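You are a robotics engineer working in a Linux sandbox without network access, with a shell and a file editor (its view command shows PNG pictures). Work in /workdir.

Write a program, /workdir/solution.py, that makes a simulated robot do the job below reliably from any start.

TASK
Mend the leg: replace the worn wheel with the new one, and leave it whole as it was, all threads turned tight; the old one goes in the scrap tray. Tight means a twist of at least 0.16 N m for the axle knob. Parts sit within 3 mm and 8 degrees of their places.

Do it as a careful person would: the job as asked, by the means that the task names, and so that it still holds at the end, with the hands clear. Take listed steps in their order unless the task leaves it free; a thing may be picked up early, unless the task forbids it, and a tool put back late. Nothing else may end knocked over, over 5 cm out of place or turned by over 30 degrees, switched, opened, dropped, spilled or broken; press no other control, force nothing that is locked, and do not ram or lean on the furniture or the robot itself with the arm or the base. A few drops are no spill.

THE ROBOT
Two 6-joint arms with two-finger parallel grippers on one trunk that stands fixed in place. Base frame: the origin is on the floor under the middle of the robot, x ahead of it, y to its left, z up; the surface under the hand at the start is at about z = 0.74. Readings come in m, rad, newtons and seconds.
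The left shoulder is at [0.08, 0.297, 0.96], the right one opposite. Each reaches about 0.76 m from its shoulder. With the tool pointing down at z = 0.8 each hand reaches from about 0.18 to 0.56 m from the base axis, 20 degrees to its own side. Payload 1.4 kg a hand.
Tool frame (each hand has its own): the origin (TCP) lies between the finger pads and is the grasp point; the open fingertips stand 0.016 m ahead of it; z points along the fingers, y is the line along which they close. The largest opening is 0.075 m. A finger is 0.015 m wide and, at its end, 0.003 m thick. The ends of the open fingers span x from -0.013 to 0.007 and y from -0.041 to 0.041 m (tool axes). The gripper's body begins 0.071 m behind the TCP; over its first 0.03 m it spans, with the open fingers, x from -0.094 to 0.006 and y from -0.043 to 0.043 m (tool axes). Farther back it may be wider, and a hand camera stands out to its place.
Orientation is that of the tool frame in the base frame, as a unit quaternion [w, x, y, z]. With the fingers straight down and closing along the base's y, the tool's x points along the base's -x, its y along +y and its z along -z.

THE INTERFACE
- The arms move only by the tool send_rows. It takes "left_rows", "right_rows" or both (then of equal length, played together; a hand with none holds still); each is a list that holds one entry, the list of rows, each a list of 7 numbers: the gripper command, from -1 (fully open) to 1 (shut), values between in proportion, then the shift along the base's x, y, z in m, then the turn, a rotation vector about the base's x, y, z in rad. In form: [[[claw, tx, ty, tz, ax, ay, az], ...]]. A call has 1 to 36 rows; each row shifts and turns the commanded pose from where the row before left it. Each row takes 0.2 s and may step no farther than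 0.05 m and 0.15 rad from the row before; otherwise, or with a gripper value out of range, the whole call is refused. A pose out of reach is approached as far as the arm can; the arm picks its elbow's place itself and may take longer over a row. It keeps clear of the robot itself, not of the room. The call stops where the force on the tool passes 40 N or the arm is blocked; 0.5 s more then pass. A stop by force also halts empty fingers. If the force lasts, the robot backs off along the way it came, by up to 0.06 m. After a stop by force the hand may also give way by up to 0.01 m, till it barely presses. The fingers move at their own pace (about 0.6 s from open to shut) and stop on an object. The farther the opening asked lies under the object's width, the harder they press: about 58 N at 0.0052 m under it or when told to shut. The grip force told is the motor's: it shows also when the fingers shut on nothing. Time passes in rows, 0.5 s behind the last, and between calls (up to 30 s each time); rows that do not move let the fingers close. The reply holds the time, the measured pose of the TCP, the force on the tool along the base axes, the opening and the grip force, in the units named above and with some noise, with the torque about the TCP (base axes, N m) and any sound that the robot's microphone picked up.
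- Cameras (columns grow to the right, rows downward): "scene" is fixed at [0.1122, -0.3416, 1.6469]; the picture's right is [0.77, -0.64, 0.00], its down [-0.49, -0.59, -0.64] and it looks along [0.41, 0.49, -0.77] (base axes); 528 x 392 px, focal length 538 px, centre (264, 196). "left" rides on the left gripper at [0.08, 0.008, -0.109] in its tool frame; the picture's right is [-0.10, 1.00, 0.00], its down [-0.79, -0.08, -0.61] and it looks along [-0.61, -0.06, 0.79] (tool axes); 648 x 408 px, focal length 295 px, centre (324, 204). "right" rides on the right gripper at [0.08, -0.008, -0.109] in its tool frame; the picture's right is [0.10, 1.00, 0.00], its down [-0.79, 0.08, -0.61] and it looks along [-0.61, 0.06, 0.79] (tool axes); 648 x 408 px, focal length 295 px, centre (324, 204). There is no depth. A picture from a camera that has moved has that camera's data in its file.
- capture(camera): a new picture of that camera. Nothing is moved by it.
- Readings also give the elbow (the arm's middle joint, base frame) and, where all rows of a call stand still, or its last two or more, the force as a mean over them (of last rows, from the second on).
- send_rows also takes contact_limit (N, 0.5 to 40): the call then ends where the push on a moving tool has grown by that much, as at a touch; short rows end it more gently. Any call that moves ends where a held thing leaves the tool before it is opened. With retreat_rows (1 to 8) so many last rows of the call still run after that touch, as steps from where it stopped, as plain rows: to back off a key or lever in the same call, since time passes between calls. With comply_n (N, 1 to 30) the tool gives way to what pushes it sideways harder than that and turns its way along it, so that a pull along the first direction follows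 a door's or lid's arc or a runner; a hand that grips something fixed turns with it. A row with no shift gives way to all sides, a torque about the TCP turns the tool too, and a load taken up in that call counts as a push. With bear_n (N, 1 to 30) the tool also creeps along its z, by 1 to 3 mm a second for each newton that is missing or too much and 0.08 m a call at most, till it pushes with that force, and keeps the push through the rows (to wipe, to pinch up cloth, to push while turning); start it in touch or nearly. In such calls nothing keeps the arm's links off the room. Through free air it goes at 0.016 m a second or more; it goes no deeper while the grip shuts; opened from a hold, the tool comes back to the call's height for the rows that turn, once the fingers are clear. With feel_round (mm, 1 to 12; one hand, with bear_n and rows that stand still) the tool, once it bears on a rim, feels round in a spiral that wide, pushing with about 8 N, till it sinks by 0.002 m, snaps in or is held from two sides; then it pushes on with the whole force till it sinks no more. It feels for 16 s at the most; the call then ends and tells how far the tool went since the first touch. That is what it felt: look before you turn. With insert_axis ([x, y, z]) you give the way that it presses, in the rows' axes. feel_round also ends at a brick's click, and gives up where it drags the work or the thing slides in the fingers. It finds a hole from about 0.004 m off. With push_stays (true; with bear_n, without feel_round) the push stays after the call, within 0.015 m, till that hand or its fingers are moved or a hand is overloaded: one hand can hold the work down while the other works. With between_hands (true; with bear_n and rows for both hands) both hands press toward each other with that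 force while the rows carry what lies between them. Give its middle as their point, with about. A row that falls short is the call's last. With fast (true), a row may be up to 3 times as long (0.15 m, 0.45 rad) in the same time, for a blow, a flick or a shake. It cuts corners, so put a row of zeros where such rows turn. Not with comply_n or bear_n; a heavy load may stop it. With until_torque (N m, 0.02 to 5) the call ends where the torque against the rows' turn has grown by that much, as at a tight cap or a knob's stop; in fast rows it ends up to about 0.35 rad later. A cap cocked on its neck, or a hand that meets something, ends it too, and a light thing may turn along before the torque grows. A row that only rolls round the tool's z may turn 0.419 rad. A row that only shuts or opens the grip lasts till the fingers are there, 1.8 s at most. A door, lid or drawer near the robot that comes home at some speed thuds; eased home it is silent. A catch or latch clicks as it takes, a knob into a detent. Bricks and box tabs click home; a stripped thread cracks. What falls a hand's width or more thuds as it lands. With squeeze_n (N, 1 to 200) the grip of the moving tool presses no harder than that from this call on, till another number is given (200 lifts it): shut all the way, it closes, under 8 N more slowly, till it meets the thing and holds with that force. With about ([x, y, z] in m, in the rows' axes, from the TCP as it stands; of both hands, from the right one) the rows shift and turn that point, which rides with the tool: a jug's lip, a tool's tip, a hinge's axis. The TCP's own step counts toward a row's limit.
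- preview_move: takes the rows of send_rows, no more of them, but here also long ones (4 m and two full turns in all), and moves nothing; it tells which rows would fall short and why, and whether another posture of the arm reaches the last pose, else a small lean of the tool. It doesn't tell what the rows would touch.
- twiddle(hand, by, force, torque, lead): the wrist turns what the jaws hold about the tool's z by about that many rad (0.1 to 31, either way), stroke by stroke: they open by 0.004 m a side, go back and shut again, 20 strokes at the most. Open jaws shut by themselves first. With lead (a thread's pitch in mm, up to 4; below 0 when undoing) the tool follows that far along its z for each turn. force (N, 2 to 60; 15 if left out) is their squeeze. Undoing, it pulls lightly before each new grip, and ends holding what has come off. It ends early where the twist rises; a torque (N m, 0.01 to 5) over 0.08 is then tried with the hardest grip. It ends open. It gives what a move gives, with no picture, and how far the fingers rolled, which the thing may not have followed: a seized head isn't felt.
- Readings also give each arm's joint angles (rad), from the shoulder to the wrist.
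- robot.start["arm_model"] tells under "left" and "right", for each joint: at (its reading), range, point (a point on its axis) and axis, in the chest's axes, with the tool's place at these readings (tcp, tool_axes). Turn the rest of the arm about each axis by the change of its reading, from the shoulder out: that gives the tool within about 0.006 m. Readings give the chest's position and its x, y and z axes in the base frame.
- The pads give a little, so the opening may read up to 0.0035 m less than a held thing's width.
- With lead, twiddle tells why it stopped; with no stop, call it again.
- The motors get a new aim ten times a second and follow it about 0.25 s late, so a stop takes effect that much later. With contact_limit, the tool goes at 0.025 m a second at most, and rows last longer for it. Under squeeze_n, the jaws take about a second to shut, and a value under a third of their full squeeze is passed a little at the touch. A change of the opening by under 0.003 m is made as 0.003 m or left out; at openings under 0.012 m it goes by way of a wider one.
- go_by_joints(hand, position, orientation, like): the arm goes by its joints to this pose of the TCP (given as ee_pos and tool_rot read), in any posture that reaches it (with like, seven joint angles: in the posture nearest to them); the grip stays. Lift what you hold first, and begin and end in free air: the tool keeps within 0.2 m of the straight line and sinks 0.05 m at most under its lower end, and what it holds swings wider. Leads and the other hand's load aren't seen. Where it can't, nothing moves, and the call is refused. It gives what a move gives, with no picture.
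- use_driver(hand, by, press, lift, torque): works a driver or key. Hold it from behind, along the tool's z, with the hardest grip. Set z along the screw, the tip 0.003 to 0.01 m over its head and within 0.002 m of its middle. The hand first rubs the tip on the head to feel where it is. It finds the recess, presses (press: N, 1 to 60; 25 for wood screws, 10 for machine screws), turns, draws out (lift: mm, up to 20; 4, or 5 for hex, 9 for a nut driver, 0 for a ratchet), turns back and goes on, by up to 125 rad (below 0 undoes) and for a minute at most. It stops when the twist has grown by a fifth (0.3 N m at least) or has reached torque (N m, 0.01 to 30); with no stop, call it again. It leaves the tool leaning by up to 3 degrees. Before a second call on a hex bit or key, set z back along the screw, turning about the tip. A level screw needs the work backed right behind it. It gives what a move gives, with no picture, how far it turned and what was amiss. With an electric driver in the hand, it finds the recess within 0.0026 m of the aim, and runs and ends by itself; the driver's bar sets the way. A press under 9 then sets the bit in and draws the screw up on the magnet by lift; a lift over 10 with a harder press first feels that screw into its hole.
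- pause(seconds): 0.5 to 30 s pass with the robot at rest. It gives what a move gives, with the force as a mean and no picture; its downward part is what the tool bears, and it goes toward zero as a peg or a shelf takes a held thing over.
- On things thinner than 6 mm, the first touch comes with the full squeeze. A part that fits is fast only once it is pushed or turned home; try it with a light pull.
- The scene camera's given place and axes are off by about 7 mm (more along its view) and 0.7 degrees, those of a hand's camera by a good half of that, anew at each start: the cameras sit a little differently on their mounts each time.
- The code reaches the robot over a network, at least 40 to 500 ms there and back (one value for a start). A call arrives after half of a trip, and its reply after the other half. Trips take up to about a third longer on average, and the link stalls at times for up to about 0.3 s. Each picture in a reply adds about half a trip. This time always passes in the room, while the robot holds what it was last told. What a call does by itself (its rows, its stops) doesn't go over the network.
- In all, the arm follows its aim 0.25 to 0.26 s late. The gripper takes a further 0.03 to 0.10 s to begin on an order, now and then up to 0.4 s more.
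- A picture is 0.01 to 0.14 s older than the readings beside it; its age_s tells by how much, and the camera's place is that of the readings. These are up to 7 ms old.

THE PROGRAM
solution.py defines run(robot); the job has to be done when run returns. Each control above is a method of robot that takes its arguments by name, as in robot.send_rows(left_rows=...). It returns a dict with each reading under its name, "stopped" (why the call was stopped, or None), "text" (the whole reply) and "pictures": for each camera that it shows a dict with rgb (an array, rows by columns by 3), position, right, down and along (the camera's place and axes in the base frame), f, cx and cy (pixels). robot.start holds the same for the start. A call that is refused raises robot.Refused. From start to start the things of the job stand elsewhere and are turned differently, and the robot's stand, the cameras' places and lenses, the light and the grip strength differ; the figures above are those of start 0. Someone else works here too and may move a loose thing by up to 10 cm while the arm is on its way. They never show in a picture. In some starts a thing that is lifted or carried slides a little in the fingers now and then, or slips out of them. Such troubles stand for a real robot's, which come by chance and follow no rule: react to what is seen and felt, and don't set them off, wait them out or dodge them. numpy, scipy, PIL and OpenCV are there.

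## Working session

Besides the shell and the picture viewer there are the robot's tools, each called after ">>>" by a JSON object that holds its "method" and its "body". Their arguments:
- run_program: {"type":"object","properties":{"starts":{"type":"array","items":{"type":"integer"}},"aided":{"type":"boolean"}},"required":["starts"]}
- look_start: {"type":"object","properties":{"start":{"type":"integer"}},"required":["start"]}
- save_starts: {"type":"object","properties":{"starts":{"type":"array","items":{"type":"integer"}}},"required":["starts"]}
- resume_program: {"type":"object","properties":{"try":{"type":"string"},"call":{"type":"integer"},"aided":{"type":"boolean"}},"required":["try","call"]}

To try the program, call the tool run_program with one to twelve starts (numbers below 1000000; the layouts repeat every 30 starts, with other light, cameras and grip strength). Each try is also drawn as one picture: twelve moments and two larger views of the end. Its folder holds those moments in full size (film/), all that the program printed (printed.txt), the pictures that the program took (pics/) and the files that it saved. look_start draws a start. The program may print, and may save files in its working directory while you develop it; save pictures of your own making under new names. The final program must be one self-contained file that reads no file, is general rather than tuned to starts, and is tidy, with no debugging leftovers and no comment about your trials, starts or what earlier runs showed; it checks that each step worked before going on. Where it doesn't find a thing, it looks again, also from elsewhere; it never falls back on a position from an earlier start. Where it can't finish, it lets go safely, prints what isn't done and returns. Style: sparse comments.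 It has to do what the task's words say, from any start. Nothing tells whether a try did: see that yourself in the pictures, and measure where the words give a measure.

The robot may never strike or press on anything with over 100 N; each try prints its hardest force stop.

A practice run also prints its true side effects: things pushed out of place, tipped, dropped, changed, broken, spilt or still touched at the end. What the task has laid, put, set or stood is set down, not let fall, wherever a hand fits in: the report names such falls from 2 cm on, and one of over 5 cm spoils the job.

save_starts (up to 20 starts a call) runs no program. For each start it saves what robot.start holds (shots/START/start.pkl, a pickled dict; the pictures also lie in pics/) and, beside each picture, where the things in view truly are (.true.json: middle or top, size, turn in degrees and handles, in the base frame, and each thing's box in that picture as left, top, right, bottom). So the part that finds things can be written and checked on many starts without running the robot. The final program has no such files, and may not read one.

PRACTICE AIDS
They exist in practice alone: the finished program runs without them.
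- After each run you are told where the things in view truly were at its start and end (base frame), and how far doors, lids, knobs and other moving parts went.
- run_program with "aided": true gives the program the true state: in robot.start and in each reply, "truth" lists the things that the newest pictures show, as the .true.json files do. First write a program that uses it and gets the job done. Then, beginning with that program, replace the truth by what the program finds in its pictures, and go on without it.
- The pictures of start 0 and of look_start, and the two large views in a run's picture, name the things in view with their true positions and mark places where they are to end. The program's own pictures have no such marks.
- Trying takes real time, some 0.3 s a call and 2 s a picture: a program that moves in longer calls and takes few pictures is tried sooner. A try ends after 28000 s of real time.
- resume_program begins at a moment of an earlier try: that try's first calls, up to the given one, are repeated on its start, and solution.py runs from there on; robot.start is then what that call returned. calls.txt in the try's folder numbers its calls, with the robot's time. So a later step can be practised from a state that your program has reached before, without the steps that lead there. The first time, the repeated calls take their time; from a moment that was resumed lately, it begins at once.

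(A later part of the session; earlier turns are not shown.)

```bash
cd /workdir; d=$(ls -d runs/*|tail -1); grep '^A' $d/printed.txt | tr -s ' '
```

```text
A 0 [ 0.9 -8.6 -7.5 2.8 0.6 3.8] [-1.2 0.1 1.2]
A 2 [ 0.5 -9.7 -10.6 4.7 -0.6 3.3] [-1.6 0. 0.8]
A 4 [ -1.3 -9.6 -10.7 0.9 -2.8 1.4] [-2.4 -0.7 0.6]
A 6 [-2.9 -7.2 -8.7 -0.7 -5. -2.1] [-2.2 -1. 0.2]
A 8 [-3. -4. -1.4 -4.7 -5.7 -0.4] [-1.2 -0.6 0.9]
A 10 [ 0.4 -6.9 -5.6 1.5 2.3 -3.1] [-0.8 -0.6 1.1]
A 12 [-1.6 -6.4 -5.5 -2.1 0.1 -5. ] [-1.5 -1.3 0.8]
A 14 [ 1.9 -3.5 2.3 -7. 0.3 -2. ] [-0.9 0.4 1.7]
A 16 [-0.5 -3.6 1.2 -7.7 -3.8 -4. ] [-1.3 -0.1 1.4]
A 14 [-0.3 -2.1 1.6 -4.7 -2.1 -1.8] [-0.5 0. 1.1]
A 12 [-0.5 -1. -2.1 -1.9 -1.1 0.5] [-1. -0.3 -0.3]
A 10 [ 1.6 1.8 0.5 -1.7 0.7 2.6] [-0.5 0.5 -0.6]
A 8 [ 2.6 2.8 1.5 -1.6 2.1 3.8] [-0.3 0.8 -0.7]
A 6 [ 5.2 2.5 -1. 0.3 6. 6. ] [-0.7 1.2 -1.2]
A 4 [ 6.9 -1.3 -5.4 2.8 7.9 7.8] [-1.3 1.4 -0.9]
A 2 [ 2. 1.3 -4.3 5. 2.1 8.6] [-0.4 0.7 -1.5]
A 0 [ 4.1 -2.2 -6.9 8. 4.4 10.7] [-0.4 1.3 -0.8]
A -2 [ 6.4 -3.7 -10.3 6. 5.9 2.6] [-1.9 1.2 -1.3]
A -4 [ 2.9 -1.9 -8.2 7.6 4.8 4. ] [-0.7 0.3 -1.3]
A -6 [ 4.3 -0.1 -5.1 8.4 6.7 5.5] [ 0.2 0.9 -1.1]
A -8 [-0.1 2.4 -1.1 -0.6 -0.2 4.8] [-0.6 0.1 -1.2]
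A -10 [-0.2 4.1 0.2 1.9 1.1 4.8] [ 0.3 0. -1.4]
A -12 [ 0.9 1.6 -0.2 3.7 3. 5.9] [ 0.7 0.3 -0.5]
A -14 [ 0.8 -1.1 -7.1 7.9 4.1 6. ] [-0.2 -0.2 -1.3]
A -16 [-1.6 2.8 -2.9 4. -0.9 -1.3] [ 0. -0.5 -1.7]
A -14 [-3.3 0.8 -4.5 1.6 -2.8 -3.1] [-0.8 -1.2 -1.5]
A -12 [-4.1 -1.2 -2.1 -0.5 -4. -4.2] [-0.4 -1.2 -0.2]
A -10 [-5.3 -1.1 0.8 -3.2 -4.9 -1.5] [-0.1 -1.4 0.5]
A -8 [-5.7 -2.9 -1.4 -5.2 -6. 0.2] [-1.1 -1.5 0.5]
A -6 [-3.2 -5.6 -5.9 2.6 -4. -0.2] [-0.7 -0.8 0.5]
A -4 [-5.2 -6.6 -4.4 -1.8 -6. -2.2] [-1.1 -1.5 1.1]
A -2 [ 1.3 -4.2 -0.7 -3.9 0.7 0.7] [-1. 0.2 1.2]
A 0 [-1.9 -0.5 5. -7.7 -3.7 -2. ] [-0.2 -0.3 1.3]
```

```bash
cd /workdir; ls -la
```

```text
total 948
drwxr-xr-x  7 agent agent   4096 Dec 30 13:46 .
drwxr-xr-x 22 root  root    4096 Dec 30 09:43 ..
-rw-r--r--  1 agent agent   2856 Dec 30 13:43 ba.py
-rw-r--r--  1 agent agent    497 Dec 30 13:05 crop.py
-rw-r--r--  1 agent agent   1209 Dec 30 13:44 dim.pkl
-rw-r--r--  1 agent agent   1279 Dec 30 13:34 dim0.py
-rw-r--r--  1 agent agent   1209 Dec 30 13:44 dim1.0.pkl
-rw-r--r--  1 agent agent   1159 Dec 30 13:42 dim1.5.pkl
-rw-r--r--  1 agent agent 421744 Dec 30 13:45 e1.pkl
-rw-r--r--  1 agent agent 422403 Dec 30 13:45 e2.pkl
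-rw-r--r--  1 agent agent    249 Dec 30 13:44 err.py
-rw-r--r--  1 agent agent    557 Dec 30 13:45 err2.py
-rw-r--r--  1 agent agent   2271 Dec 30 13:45 err3.py
-rw-r--r--  1 agent agent   2286 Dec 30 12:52 kin.py
-rw-r--r--  1 agent agent   1140 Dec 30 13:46 kinpart.py
-rw-r--r--  1 agent agent   4080 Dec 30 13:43 mod0.py
-rw-r--r--  1 agent agent    611 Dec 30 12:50 mont.py
drwxr-xr-x  2 agent agent   4096 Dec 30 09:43 pics
drwxr-xr-x 15 agent agent   4096 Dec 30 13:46 runs
drwxr-xr-x 32 agent agent   4096 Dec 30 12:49 shots
-rw-r--r--  1 agent agent    444 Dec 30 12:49 show.py
-rw-r--r--  1 agent agent   4689 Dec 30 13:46 solution.py
drwxr-xr-x  3 agent agent   4096 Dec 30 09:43 start0
-rw-r--r--  1 agent agent    664 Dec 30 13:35 t1.py
drwxr-xr-x  2 agent agent   4096 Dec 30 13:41 v
-rw-r--r--  1 agent agent   9343 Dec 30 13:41 vis0.py
-rw-r--r--  1 agent agent   1264 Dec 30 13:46 x1.py
-rw-r--r--  1 agent agent   2285 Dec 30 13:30 xlib.py
```

```bash
cd /workdir; cat vis0.py; cat mod0.py
```

```text
import numpy as np, cv2
from scipy.spatial import ConvexHull
from scipy.spatial.transform import Rotation as Rot

def pose(R=np.eye(3), p=(0, 0, 0)):
    T = np.eye(4); T[:3, :3] = R; T[:3, 3] = p
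    return T
def inv(T): return pose(T[:3, :3].T, -T[:3, :3].T @ T[:3, 3])
def apply(T, P): return np.asarray(P) @ T[:3, :3].T + T[:3, 3]
def expo(x): return pose(Rot.from_rotvec(x[:3]).as_matrix(), x[3:])
def loga(T): return np.r_[Rot.from_matrix(T[:3, :3]).as_rotvec(), T[:3, 3]]
def Rz(a): return Rot.from_euler('z', a, degrees=True).as_matrix()
def Ry(a): return Rot.from_euler('y', a, degrees=True).as_matrix()
def adj(T):
    A = np.zeros((6, 6)); A[:3, :3] = A[3:, 3:] = T[:3, :3]
    A[3:, :3] = np.cross(T[:3, 3], T[:3, :3].T).T
    return A
def spread(deg, mm): return np.diag(np.r_[np.radians(deg) * np.ones(3), 1e-3 * np.array(mm) * np.ones(3)] ** 2)

class Shape:
    def __init__(s):
        s.P = np.zeros((0, 3)); s.D = np.zeros((0, 3)); s.cones = []; s.hulls = []; s.tag = []
    def curve(s, P, D, tag=''):
        s.P = np.r_[s.P, P]; s.D = np.r_[s.D, D / np.linalg.norm(D, axis=1)[:, None]]; s.tag += [tag] * len(P)
    def line(s, a, b, n, tag=''):
        a, b = np.array(a, float), np.array(b, float)
        s.curve(a + np.outer((np.arange(n) + .5) / n, b - a), np.tile(b - a, (n, 1)), tag)
    def circle(s, r, z, n, T=np.eye(4), tag=''):
        a = np.arange(n) * 2 * np.pi / n
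        s.curve(apply(T, np.c_[r * np.cos(a), r * np.sin(a), z + 0 * a]), np.c_[-np.sin(a), np.cos(a), 0 * a] @ T[:3, :3].T, tag)
    def solid(s, P):
        E = np.unique(np.round(ConvexHull(P).equations, 6), axis=0); c = np.mean(P, 0)
        s.hulls.append((E, c, np.linalg.norm(P - c, axis=1).max()))
    def box(s, x, y, z, T=np.eye(4)):
        s.solid(apply(T, [(a, b, c) for a in x for b in y for c in z]))
    def lathe(s, prof, T=np.eye(4), n=6, tag=''):
        a = np.arange(16) * np.pi / 8
        s.solid(apply(T, [(r * np.cos(t), r * np.sin(t), z) for r, z in prof for t in a]))
        if n: s.cones += [(p, q, T, n, tag) for p, q in zip(prof, prof[1:])]
    def add(s, o, T=np.eye(4)):
        s.P = np.r_[s.P, apply(T, o.P)]; s.D = np.r_[s.D, o.D @ T[:3, :3].T]; s.tag += o.tag
        s.cones += [(p, q, T @ F, n, t) for p, q, F, n, t in o.cones]
        s.hulls += [(E @ inv(T), apply(T, c), r) for E, c, r in o.hulls]
        return s
    def edges(s, eye):
        P, D, tag = [s.P], [s.D], list(s.tag)
        for (r0, z0), (r1, z1), T, n, t in s.cones:
            e = apply(inv(T), eye); k = (r1 - r0) / (z1 - z0)
            c = (r0 + k * (e[2] - z0)) / np.hypot(e[0], e[1]); u = (np.arange(n) + .5) / n
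            for side in (-1, 1):
                a = np.arctan2(e[1], e[0]) + side * np.arccos(np.clip(c, -1, 1)); d = np.array([np.cos(a), np.sin(a), 0])
                Q = np.outer(r0 + u * (r1 - r0), d) + np.outer(z0 + u * (z1 - z0), [0, 0, 1])
                P.append(apply(T, Q) if abs(c) < 1 else np.full((n, 3), np.nan))
                D.append(np.tile(T[:3, :3] @ (k * d + [0, 0, 1]) / np.hypot(k, 1), (n, 1))); tag += [t] * n
        return np.concatenate(P), np.concatenate(D), np.array(tag)
    def hides(s, eye, P, grow=-2e-4):
        hid = np.zeros(len(P), bool); d = P - eye; L = np.linalg.norm(d, axis=1); d = d / L[:, None]
        for E, c, r in s.hulls:
            t = d @ (c - eye)
            i = np.flatnonzero(~hid & ((c - eye) @ (c - eye) - t * t < (r + .004) ** 2) & (t - r < L))
            if not len(i): continue
            den = d[i] @ E[:, :3].T + 1e-12; t = (grow - E[:, 3] - E[:, :3] @ eye) / den
            t0 = np.where(den < 0, t, 0).max(1); t1 = np.where(den > 0, t, 9).min(1)
            hid[i] = t0 < np.minimum(t1, L[i] - 3e-4)
        return hid

import os;GAM=float(os.environ.get('GAM',1))
class View:
    def __init__(s, pic):
        s.rgb = np.asarray(pic['rgb']); s.f = pic['f']; s.c = np.array([pic['cx'], pic['cy']]) - .5
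        s.T = pose(Rot.from_matrix(np.array([pic['right'], pic['down'], pic['along']]).T).as_matrix(), pic['position'])
        g = cv2.GaussianBlur(255*(s.rgb.astype(np.float32)/255)**GAM, (0, 0), .6)
        s.gx = cv2.Sobel(g, -1, 1, 0, scale=1 / 8); s.gy = cv2.Sobel(g, -1, 0, 1, scale=1 / 8)
        s.level = g.mean(2) + 25
        s.size = np.array(s.rgb.shape[1::-1])
    def project(s, Q): return s.f * Q[..., :2] / np.maximum(Q[..., 2:], 1e-3) + s.c
    def seen(s, shape, T, blockers=()):
        eye = inv(T)[:3, 3]; P, D, tag = shape.edges(eye)
        uv = s.project(apply(T, np.nan_to_num(P, nan=1e3)))
        i = np.flatnonzero(((uv > 3) & (uv < s.size - 4)).all(1) & np.isfinite(P[:, 0]))
        i = i[~shape.hides(eye, P[i])]
        for o, F in blockers:
            i = i[~o.hides(inv(F)[:3, 3], apply(inv(F) @ T, P[i]), .0015)]
        return P[i], D[i], i, tag[i]
    def trace(s, T, P, D):
        uv = s.project(apply(T, P)); t = s.project(apply(T, P + 1e-4 * D)) - uv
        t /= np.linalg.norm(t, axis=1)[:, None] + 1e-12
        return uv, np.c_[-t[:, 1], t[:, 0]]
    def search(s, uv, n, reach):
        k = np.arange(-reach - 1, reach + 1.01, .5)
        m = (uv[:, None] + k[:, None] * n[:, None]).astype(np.float32)
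        gx, gy = (cv2.remap(g, m, None, cv2.INTER_CUBIC) for g in (s.gx, s.gy))
        nx, ny = n[:, 0, None, None], n[:, 1, None, None]
        g = np.linalg.norm(gx * nx + gy * ny, axis=2); along = np.linalg.norm(gy * nx - gx * ny, axis=2)
        a, b, c = g[:, :-2], g[:, 1:-1], g[:, 2:]
        level = cv2.remap(s.level, m, None, cv2.INTER_LINEAR)[:, 1:-1]
        w = ((b > a) & (b >= c) & (along[:, 1:-1] < .6 * b)) * b * b / (b * b + (.07 * level) ** 2 + 1e-6)
        off = k[1:-1] + .25 * (a - c) / np.minimum(a + c - 2 * b, -1e-9)
        j = np.argmax(w * np.exp(-.5 * np.minimum(off / (.6 * reach), 9) ** 2), 1); i = np.arange(len(j))
        return np.where(w[i, j] > 0, off[i, j], 0), w[i, j]
    def jac(s, T, P, n):
        Q = apply(T, P); g = np.c_[n, -(n * Q[:, :2]).sum(1) / Q[:, 2]] * (s.f / Q[:, 2:]) @ T[:3, :3]
        return np.c_[np.cross(P, g), g]
    def fit(s, shape, T0, C0, blockers=(), T=None, reaches=(6, 4, 3, 2, 2, 1.5)):
        T = T0 if T is None else T; I0 = np.linalg.inv(C0); H = I0; score = 0; n_in = 0
        for it, reach in enumerate(reaches):
            if it % 2 == 0: P, D, _, _ = s.seen(shape, T, blockers)
            if len(P) < 8: return T, C0, 0, 0
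            uv, n = s.trace(T, P, D); off, w = s.search(uv, n, reach); tgt = (uv * n).sum(1) + off
            for _ in range(3):
                r = tgt - (s.project(apply(T, P)) * n).sum(1); J = s.jac(T, P, n)
                u = w / (1 + (r / (.3 * reach)) ** 2) ** 2 / (1.0 * max(reach / 2, 1)) ** 2
                H = J.T @ (J * u[:, None]) + I0
                T = T @ expo(np.linalg.solve(H, J.T @ (u * r) - I0 @ loga(inv(T0) @ T)))
        q = w * np.exp(-.5 * (r / .6) ** 2)
        return T, np.linalg.inv(H), q.mean(), q.sum()
    def nearness(s):
        if not hasattr(s, 'near'):
            xx, yy, xy = (s.gx ** 2).sum(2), (s.gy ** 2).sum(2), (s.gx * s.gy).sum(2)
            a = .5 * np.arctan2(2 * xy, xx - yy); m = np.sqrt(xx + yy) / s.level
            e = cv2.Canny((2e3 * m * np.cos(a)).astype(np.int16), (2e3 * m * np.sin(a)).astype(np.int16), 70, 140, L2gradient=True) > 0
            s.near = np.array([np.exp(-.5 * (np.minimum(cv2.distanceTransform((~(e & (np.cos(2 * (a - k * np.pi / 12)) > .8))).astype(np.uint8), cv2.DIST_L2, 3), 20) / 2) ** 2) for k in range(12)])
        return s.near
    def find(s, shape, T0, C0, blockers=(), tries=5, rng=np.random.default_rng(0)):
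        near = s.nearness(); P, D, _, _ = s.seen(shape, T0, blockers)
        if len(P) < 8: return T0, C0, 0, 0
        k = rng.permutation(len(P))[:250]; P, D = P[k], D[k]; mid = P.mean(0)[None]
        J = np.r_[s.jac(T0, mid, np.array([[1., 0]])), s.jac(T0, mid, np.array([[0., 1]]))]
        S = J @ C0 @ J.T; K = C0 @ J.T @ np.linalg.inv(S); Cr = C0 - K @ J @ C0
        lim = np.minimum(3 * np.sqrt(np.diag(S)) + 2, 70)
        sh = np.stack(np.meshgrid(*[np.arange(-(l // 2), l // 2 + 1) * 2 for l in lim]), -1).reshape(-1, 2).astype(int)
        out = []
        for x in np.r_[np.zeros((1, 6)), rng.multivariate_normal(np.zeros(6), Cr, 24, check_valid='ignore')]:
            uv, n = s.trace(T0 @ expo(x), P, D); b = np.round(np.arctan2(n[:, 1], n[:, 0]) * 12 / np.pi).astype(int) % 12
            q = np.clip(np.round(uv).astype(int) + sh[:, None], 0, s.size - 1)
            sc = near[b, q[..., 1], q[..., 0]].mean(1); j = sc.argmax()
            out.append((sc[j], T0 @ expo(x + K @ sh[j])))
        out.sort(key=lambda o: -o[0])
        return max((s.fit(shape, T0, C0, blockers, T) for _, T in out[:tries]), key=lambda o: o[3] * o[2])

def draw(v, items, box=None, k=3, g=.7):
    im = cv2.resize(((v.rgb[:, :, ::-1] / 255.) ** g * 255).astype(np.uint8), None, fx=k, fy=k, interpolation=cv2.INTER_CUBIC)
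    for shape, T, bl in items:
        P, D, _, _ = v.seen(shape, T, bl)
        if not len(P): continue
        uv, n = v.trace(T, P, D); off, w = v.search(uv, n, 1.5)
        for p, o, ww in zip(uv, off, w):
            cv2.circle(im, tuple(np.round(((p + .5) * k - .5) * 16).astype(int)), 20, (0, 255, 0) if ww > .3 and abs(o) < .7 else (255, 0, 255), -1, cv2.LINE_AA, 4)
    if box: im = im[box[1] * k:box[3] * k, box[0] * k:box[2] * k]
    return im
from vis0 import *
DIM=dict(t3r=.0625,roz=.0108,pw=.05,pb=0,ro2=.0525,rz2=.011,t1r2=.0585,t1z2=.012,t2r2=.0625,t2z2=.007,ph=.010,px0=-.185,px1=.065,tz=.029,tr=.0125,tx0=-.2,tx1=.025,c1=-.105,c2=-.165,cw=.008,cy=.028,cz=.047,by=.02,bz=.0505,br=.005,
 hr=.017,ri=.044,ro=.0505,rz=.013,sw=.0025,sz=.009,t1r=.057,t1z=.012,t2r=.0625,t2z=.006,br0=.005,wz=.077,
 vr=.020,vz=.010,vt=.015,vh=.015,vb=.0045,kr=.0157,ka=.0009,kz=.005,kh=.019,kc=.010,ar=.004,az=.126)
def leg(d):
    s=Shape();x0,x1,h=d['px0'],d['px1'],d['ph']
    pw=d['pw'];s.box((x0,x1),(-pw,pw),(d['pb'],h))
    for z,t in((h,'ptop'),(d['pb'],'pbot')):
        for y in(-pw,pw): s.line((x0,y,z),(x1,y,z),50,t)
        for x in(x0,x1): s.line((x,-pw,z),(x,pw,z),24,t)
    F=pose(Ry(90),(0,0,d['tz']));s.lathe([(d['tr'],d['tx0']),(d['tr'],d['tx1'])],F,50,'tube');s.circle(d['tr'],d['tx0'],16,F,'tend')
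    for c in(d['c1'],d['c2']):
        w,y,z=d['cw'],d['cy'],d['cz'];s.box((c-w,c+w),(-y,y),(h,z))
        for k in(-1,1):
            s.line((c+k*w,-y+.003,z),(c+k*w,y-.003,z),10,'ctop');s.line((c-w+.003,k*y,z),(c+w-.003,k*y,z),3,'ctop')
            s.circle(d['br'],d['bz'],10,pose(p=(c,k*d['by'],0)),'bolt')
    return s
def axle(d):
    s=Shape();s.lathe([(d['ar'],.04),(d['ar'],d['az']-.001)],n=40,tag='axle');s.circle(d['ar']-.0005,d['az'],12,tag='atop');return s
def wheel(d,spokes=True,bore=True):
    s=Shape();s.lathe([(d['hr'],-.02),(d['hr'],.02)],n=10,tag='hub');s.circle(d['hr'],.02,40,tag='hubtop');s.circle(d['hr'],-.02,40,tag='hubbot')
    if bore:s.circle(d['br0'],.02,12,tag='bore')
    prof=[(d['ri'],d['rz']),(d['ro'],d['roz']),(d['t1r'],d['t1z']),(d['t2r'],d['t2z'])]
    for k,(r,z) in enumerate(prof):
        s.circle(r,z,72,tag=['ri','ro','t1','t2'][k])
        if k!=1:s.circle(r,-z,72,tag=['ri','ro','t1','t2'][k]+'b')
    s.circle(d['t3r'],0,72,tag='t3');prof=[prof[0],(d['t1r'],d['rz']),prof[3],(d['t3r'],1e-4)]
    for k in range(18):
        s.solid(np.array([(r*f*np.cos(a),r*f*np.sin(a),z*u) for (r,z),f in zip(prof,(1.016,1,1,1)) for u in(-1,1) for a in np.radians([20*k-1,20*k+21])]))
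    for k in range(6 if spokes else 0):
        F=pose(Rz(60*k));w,z=d['sw'],d['sz'];s.box((0,d['ri']),(-w,w),(-z,z),F)
        for u in(-1,1):
            for zz,t in((z,'stop'),(-z,'sbot')):s.line(*apply(F,[(d['hr']+.002,u*w,zz),(d['ri']-.002,u*w,zz)]),6,t)
    return s
def cover(d,bore=True):
    s=Shape();s.lathe([(d['vr'],0),(d['vr'],d['vz']),(d['vt'],d['vh'])],n=4,tag='cside')
    s.circle(d['vr'],0,48,tag='cbot');s.circle(d['vr'],d['vz'],48,tag='cmid');s.circle(d['vt'],d['vh'],40,tag='cvtop')
    if bore:s.circle(d['vb'],d['vh'],14,tag='cbore')
    return s
def knob(d):
    s=Shape();a=np.arange(60)*np.pi/30;r=d['kr']+d['ka']*np.cos(6*a);dr=-6*d['ka']*np.sin(6*a)
    for z,t in((d['kz'],'kbot'),(d['kh'],'ktop')):
        s.curve(np.c_[r*np.cos(a),r*np.sin(a),z+0*a],np.c_[dr*np.cos(a)-r*np.sin(a),dr*np.sin(a)+r*np.cos(a),0*a],t)
    s.solid(np.array([(r[k]*np.cos(a[k]),r[k]*np.sin(a[k]),z) for k in range(0,60,10) for z in(d['kz'],d['kh'])]))
    s.lathe([(d['kc'],0),(d['kc'],d['kz'])],n=2,tag='kcol');s.circle(d['kc'],0,24,tag='kcolb');s.circle(.0039,d['kh'],12,tag='khole')
    return s
def stack(d,parts='wck',wa=0,ka=0):
    s=leg(d)
    if 'w' in parts:s.add(wheel(d,wa is not None,False),pose(Rz(wa or 0),(0,0,d['wz'])))
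    if 'c' in parts:s.add(cover(d,False),pose(p=(0,0,d['wz']+.02)))
    if 'k' in parts:s.add(knob(d),pose(Rz(ka),(0,0,d['wz']+.02+d['vh'])))
    else:s.add(axle(d))
    return s
def gripper(w):
    s=Shape()
    for k in(-1,1):
        s.solid(np.array([(x,k*(w/2+y),z) for x,y,z in[(.007,0,.016),(-.003,0,.016),(.007,.003,.016),(-.003,.003,.016),(.007,0,-.06),(.007,.026,-.06),(-.06,0,-.06),(-.06,.026,-.06)]]))
    s.box((-.094,.008),(-.065,.065),(-.11,-.058));s.box((-.08,-.01),(-.035,.035),(-.25,-.1))
    return s
def mount(h):
    k=1 if h=='left' else -1
    z=np.array([-.609,-.059*k,.791]);x=np.array([-.097*k,.995,0]);z/=np.linalg.norm(z);x-=z*(x@z);x/=np.linalg.norm(x)
    return pose(np.array([x,np.cross(z,x),z]).T,(.0801,.0078*k,-.1096))
```

```bash
cd /workdir; cat kin.py xlib.py err3.py; cat mont.py crop.py show.py; ls runs
```

```text
import numpy as np,pickle
from scipy.spatial.transform import Rotation as Rot
from scipy.optimize import least_squares
J=[0,1,3,4,5,6]
class Kin:
    def __init__(s,m,chest):
        s.at=np.array(m['at'])[J]; s.rng=np.array(m['range'])[J]; s.pt=np.array(m['point'])[J]+chest
        a=np.array(m['axis'])[J]; s.ax=a/np.linalg.norm(a,axis=1)[:,None]
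        s.p=np.array(m['tcp'])+chest; s.R=Rot.from_matrix(np.array(m['tool_axes']).T).as_matrix()
    def fk(s,q):
        R=np.eye(3);t=np.zeros(3);P=[];A=[]
        for i in range(6):
            P.append(R@s.pt[i]+t);A.append(R@s.ax[i])
            r=Rot.from_rotvec(s.ax[i]*(q[i]-s.at[i])).as_matrix()
            t=t+R@(s.pt[i]-r@s.pt[i]);R=R@r
        p=R@s.p+t;P=np.array(P);A=np.array(A)
        return p,R@s.R,np.r_[np.cross(A,p-P).T,A.T],P
    def ik(s,p,R,q=None):
        q=np.array([0,.6,1.3,1.1,1.57,0.]) if q is None else q.copy()
        for _ in range(60):
            pp,RR,Jm,_=s.fk(q)
            e=np.r_[p-pp,Rot.from_matrix(R@RR.T).as_rotvec()]
            if np.abs(e).max()<1e-5:break
            d=Jm.T@np.linalg.solve(Jm@Jm.T+1e-5*np.eye(6),e)
            q=np.clip(q+d*min(1,.3/np.abs(d).max()),s.rng[:,0],s.rng[:,1])
        return q,np.linalg.norm(e[:3])+.1*np.linalg.norm(e[3:])
DOWN=np.diag([-1.,1,-1])
def Rz(a):return Rot.from_euler('z',a,degrees=True).as_matrix()
def Ry(a):return Rot.from_euler('y',a,degrees=True).as_matrix()
if __name__=='__main__':
    import json
    for s in range(30):
        st=pickle.load(open(f'shots/{s}/start.pkl','rb'))
        T={t['name']:t for t in json.load(open(f'shots/{s}/pics/000_scene.true.json'))['things']}
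        k=np.array(T['axle knob']['centre']); w=np.array(T['new wheel']['centre'])
        out=f'{s:2d} {k[:2]}'
        for h,sy in (('left',.3),('right',-.3)):
            K=Kin(st['arm_model'][h],np.array(st['chest position']))
            az=np.degrees(np.arctan2(k[1]-sy,k[0]-.06))
            def mt(p,az):
                for t in range(0,60,2):
                    if K.ik(p,Rz(az)@Ry(-t)@DOWN)[1]<5e-4:return t
            out+=f' | {h} d={np.hypot(k[0]-.06,k[1]-sy):.3f} tilt@.87 {mt(k+[0,0,.01],az)} @.93 {mt(k+[0,0,.07],az)}'
            if h=='left': out+=f' wheel d={np.hypot(w[0]-.06,w[1]-sy):.3f} {mt(w+[0,0,.02],0)}'
        print(out)
import numpy as np, pickle
from scipy.spatial.transform import Rotation as Rot
np.set_printoptions(suppress=True,linewidth=200)
def rot(q): return Rot.from_quat([q[1],q[2],q[3],q[0]]).as_matrix()
DOWN=np.diag([-1.,1,-1])
def Rz(a):return Rot.from_euler('z',a,degrees=True).as_matrix()
def Ry(a):return Rot.from_euler('y',a,degrees=True).as_matrix()
def ori(az,t): return Rz(az)@Ry(-t)@DOWN
def rv(R): return Rot.from_matrix(R).as_rotvec()
LOG=[]
class Arm:
    def __init__(s,robot,h):
        s.r=robot;s.h=h;s.g=-1;s.read(robot.start);s.sync();s.g=1-2*s.w/.075 if s.w>.05 else 1
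        s.g=max(s.g,-1)
    def sync(s): s.cp=s.p.copy();s.cR=s.R.copy()
    def read(s,r):
        h=s.h;s.p=np.array(r[h+'_ee_pos']);s.R=rot(r[h+'_tool_rot']);s.f=np.array(r[h+'_force']);s.m=np.array(r[h+'_moment']);s.w=r[h+'_width'];s.last=r
    def seg(s,p=None,R=None,w=None,v=.03,om=.12,n=None):
        p=s.cp if p is None else np.array(p,float);R=s.cR if R is None else R
        if w is not None:s.g=float(np.clip(1-2*w/.075,-1,1))
        d=p-s.cp;a=rv(R@s.cR.T)
        n=n or int(max(np.linalg.norm(d)/v,np.linalg.norm(a)/om))+1
        s.cp=p.copy();s.cR=R
        return [[s.g,*map(float,d/n),*map(float,a/n)]]*n
    def send(s,rows,tag='',**k):
        r=s.r.send_rows(**{s.h+'_rows':[rows]},**k);s.read(r)
        LOG.append(dict(kind='move',h=s.h,tag=tag,cp=s.cp.copy(),cR=s.cR.copy(),r={k:v for k,v in r.items() if k not in('text','pictures')}))
        if tag: print(tag,'t',r['time_s'],'p',s.p,'e',np.round(1e3*(s.p-s.cp),1),np.round(np.degrees(rv(s.R@s.cR.T)),1),r['stopped'] or '','f',s.f,s.m,'w',s.w,r[s.h+'_gripper_force'],[v for k,v in r.items() if 'sound' in k or 'heard' in k])
        extra=[l for l in r['text'].split('\n') if l[:4] not in('left','righ','time','ches')]
        if extra:print('   >>',extra)
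        if r['stopped'] or (extra and 'contact_limit' in k): s.sync()
        return r
    def go(s,p=None,R=None,w=None,tag='',v=.03,om=.12,n=None,**k): return s.send(s.seg(p,R,w,v,om,n),tag,**k)
    def cap(s,tag='',cam=None):
        r=s.r.capture(camera=cam or s.h);LOG.append(dict(kind='pic',h=cam or s.h,tag=tag,r=r));return r
def tr(r,name):
    for t in r.get('truth',[]):
        if t['name']==name:return t
def dump(): pickle.dump(LOG,open('log.pkl','wb'))
from ba import *
from kin import Kin,J as JJ
from scipy.optimize import least_squares
np.set_printoptions(suppress=True,linewidth=200,precision=1)
O=pickle.load(open('e1.pkl','rb'))+pickle.load(open('e2.pkl','rb'))
for s in(0,1,3,6,9,12):
  st=pickle.load(open(f'shots/{s}/start.pkl','rb'));LG=pickle.load(open(f'runs/009_start{s}/log.pkl','rb'))
  for h in('right','left'):
    K=Kin(st['arm_model'][h],np.array(st['chest position']));X=[o for o in O if o['run']==f'runs/009_start{s}' and o['h']==h and o['sc']>.45]
    qs=[(0,np.array(st[h+'_joint angles'])[JJ])]+[(x['r']['time_s'],np.array(x['r'][h+'_joint angles'])[JJ]) for x in LG if x['kind']=='move' and x['h']==h]
    sg={};b=np.zeros(6)
    for (t0,q0),(t,q) in zip(qs,qs[1:]):b=np.clip(b+(q-q0)/.005,-1,1);sg[t]=b
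    rows=[]
    for o in X:
        q=np.array(o['mv']['r'][h+'_joint angles'])[JJ];p,R,Jm,P=K.fk(q);A=Jm[3:].T
        cam=o['tool']@mount(h);true=o['W']@inv(o['T']);e=loga(inv(cam)@true)
        Rc=cam[:3,:3];Jc=np.r_[Rc.T@A.T,Rc.T@np.cross(A,cam[:3,3]-P).T]
        tau=np.zeros(6)
        for m,c,n in((1.,(P[1]+P[2])/2,2),(1.,(P[2]+P[3])/2,3),(.5,P[3],4),(1.,P[5]+R[:,2]*.04,6)):
            tau[:n]+=m*(np.cross(c-P[:n],[0,0,-9.8])*A[:n]).sum(1)
        Aw=adj(inv(o['T'])).copy();Aw=adj(o['T'])[:,[2,3,4]]
        W=np.zeros((6,6));k=0 if o['tag']=='leg' else 3;W[:,k:k+3]=Aw
        C=adj(o['T'])@o['Cp']@adj(o['T']).T
        rows.append((e,np.c_[Jc,np.eye(6),Jc*tau,Jc*sg[o['mv']['r']['time_s']],W],C,adj(mount(h))))
    for name,pr in(('off',(3,0,0)),('+sag',(3,.3,0)),('+play',(3,.3,.3))):
        sd=np.r_[np.radians([pr[0]]*6),np.radians([.5]*3),[.004]*3,np.radians([pr[1]]*6)+1e-9,np.radians([pr[2]]*6)+1e-9,[.005,.0004,.0004]*2]
        H=np.diag(1/sd**2);g=0
        for e,B,C,M in rows:
            I=np.linalg.inv(C+inv(np.eye(4))[0,0]*np.linalg.inv(M)@spread(.05,.3)@np.linalg.inv(M).T);H=H+B.T@I@B;g=g+B.T@I@e
        x=np.linalg.solve(H,g);r=np.array([M@(e-B@x) for e,B,C,M in rows])
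        print(s,h[0],name,'rms deg %.2f mm %.2f'%(np.degrees(np.sqrt((r[:,:3]**2).sum(1).mean())),1e3*np.sqrt((r[:,3:]**2).sum(1).mean())),end=' | ')
    print('\n    off',np.degrees(x[:6]),'cam',np.degrees(x[6:9]),1e3*x[9:12],'sag',np.degrees(x[13:18])*10,'play',np.degrees(x[18:24])*10)
import cv2,sys,numpy as np
def mont(files,cols,out,scale=1):
    ims=[cv2.imread(f) if isinstance(f,str) else f for f in files]
    h=max(i.shape[0] for i in ims); w=max(i.shape[1] for i in ims)
    rows=(len(ims)+cols-1)//cols
    M=np.zeros((rows*h,cols*w,3),np.uint8)
    for k,i in enumerate(ims):
        M[k//cols*h:k//cols*h+i.shape[0],k%cols*w:k%cols*w+i.shape[1]]=i
    if scale!=1: M=cv2.resize(M,None,fx=scale,fy=scale,interpolation=cv2.INTER_AREA if scale<1 else cv2.INTER_CUBIC)
    cv2.imwrite(out,M)
if __name__=='__main__':
    mont(sys.argv[4:],int(sys.argv[2]),sys.argv[1],float(sys.argv[3]))
import cv2,numpy as np,sys,glob
from mont import mont
def c(f,x,y,s=120,g=0.6,size=600,flip=False):
    i=cv2.imread(f) if isinstance(f,str) else f
    x0=min(max(x-s,0),i.shape[1]-2*s);y0=min(max(y-s,0),i.shape[0]-2*s)
    i=i[y0:y0+2*s,x0:x0+2*s]
    i=((i/255.)**g*255).astype(np.uint8)
    if flip:i=i[::-1,::-1]
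    return cv2.resize(i,(size,size),interpolation=cv2.INTER_CUBIC)
def last(n=1): return sorted(glob.glob('runs/*'))[-n]
def pics(d): return sorted(glob.glob(d+'/pics/*.png'))[3:]
import json,pickle,numpy as np,sys
for s in range(30):
    t=json.load(open(f'shots/{s}/pics/000_scene.true.json'))['things']
    st=pickle.load(open(f'shots/{s}/start.pkl','rb'))
    print(s, 'L',np.round(st['left_ee_pos'],2),'R',np.round(st['right_ee_pos'],2),'cam',np.round(st['pictures']['scene']['position'],2))
    for x in t:
        if x['name']=='leg scrap': continue
        print('    ',x['name'],x.get('centre'),x['size'],x['yaw'])
003_start4
004_start4
005_start4
006_start4
007_start4
008_start4
009_start0
009_start1
009_start12
009_start3
009_start6
009_start9
010_start4
```

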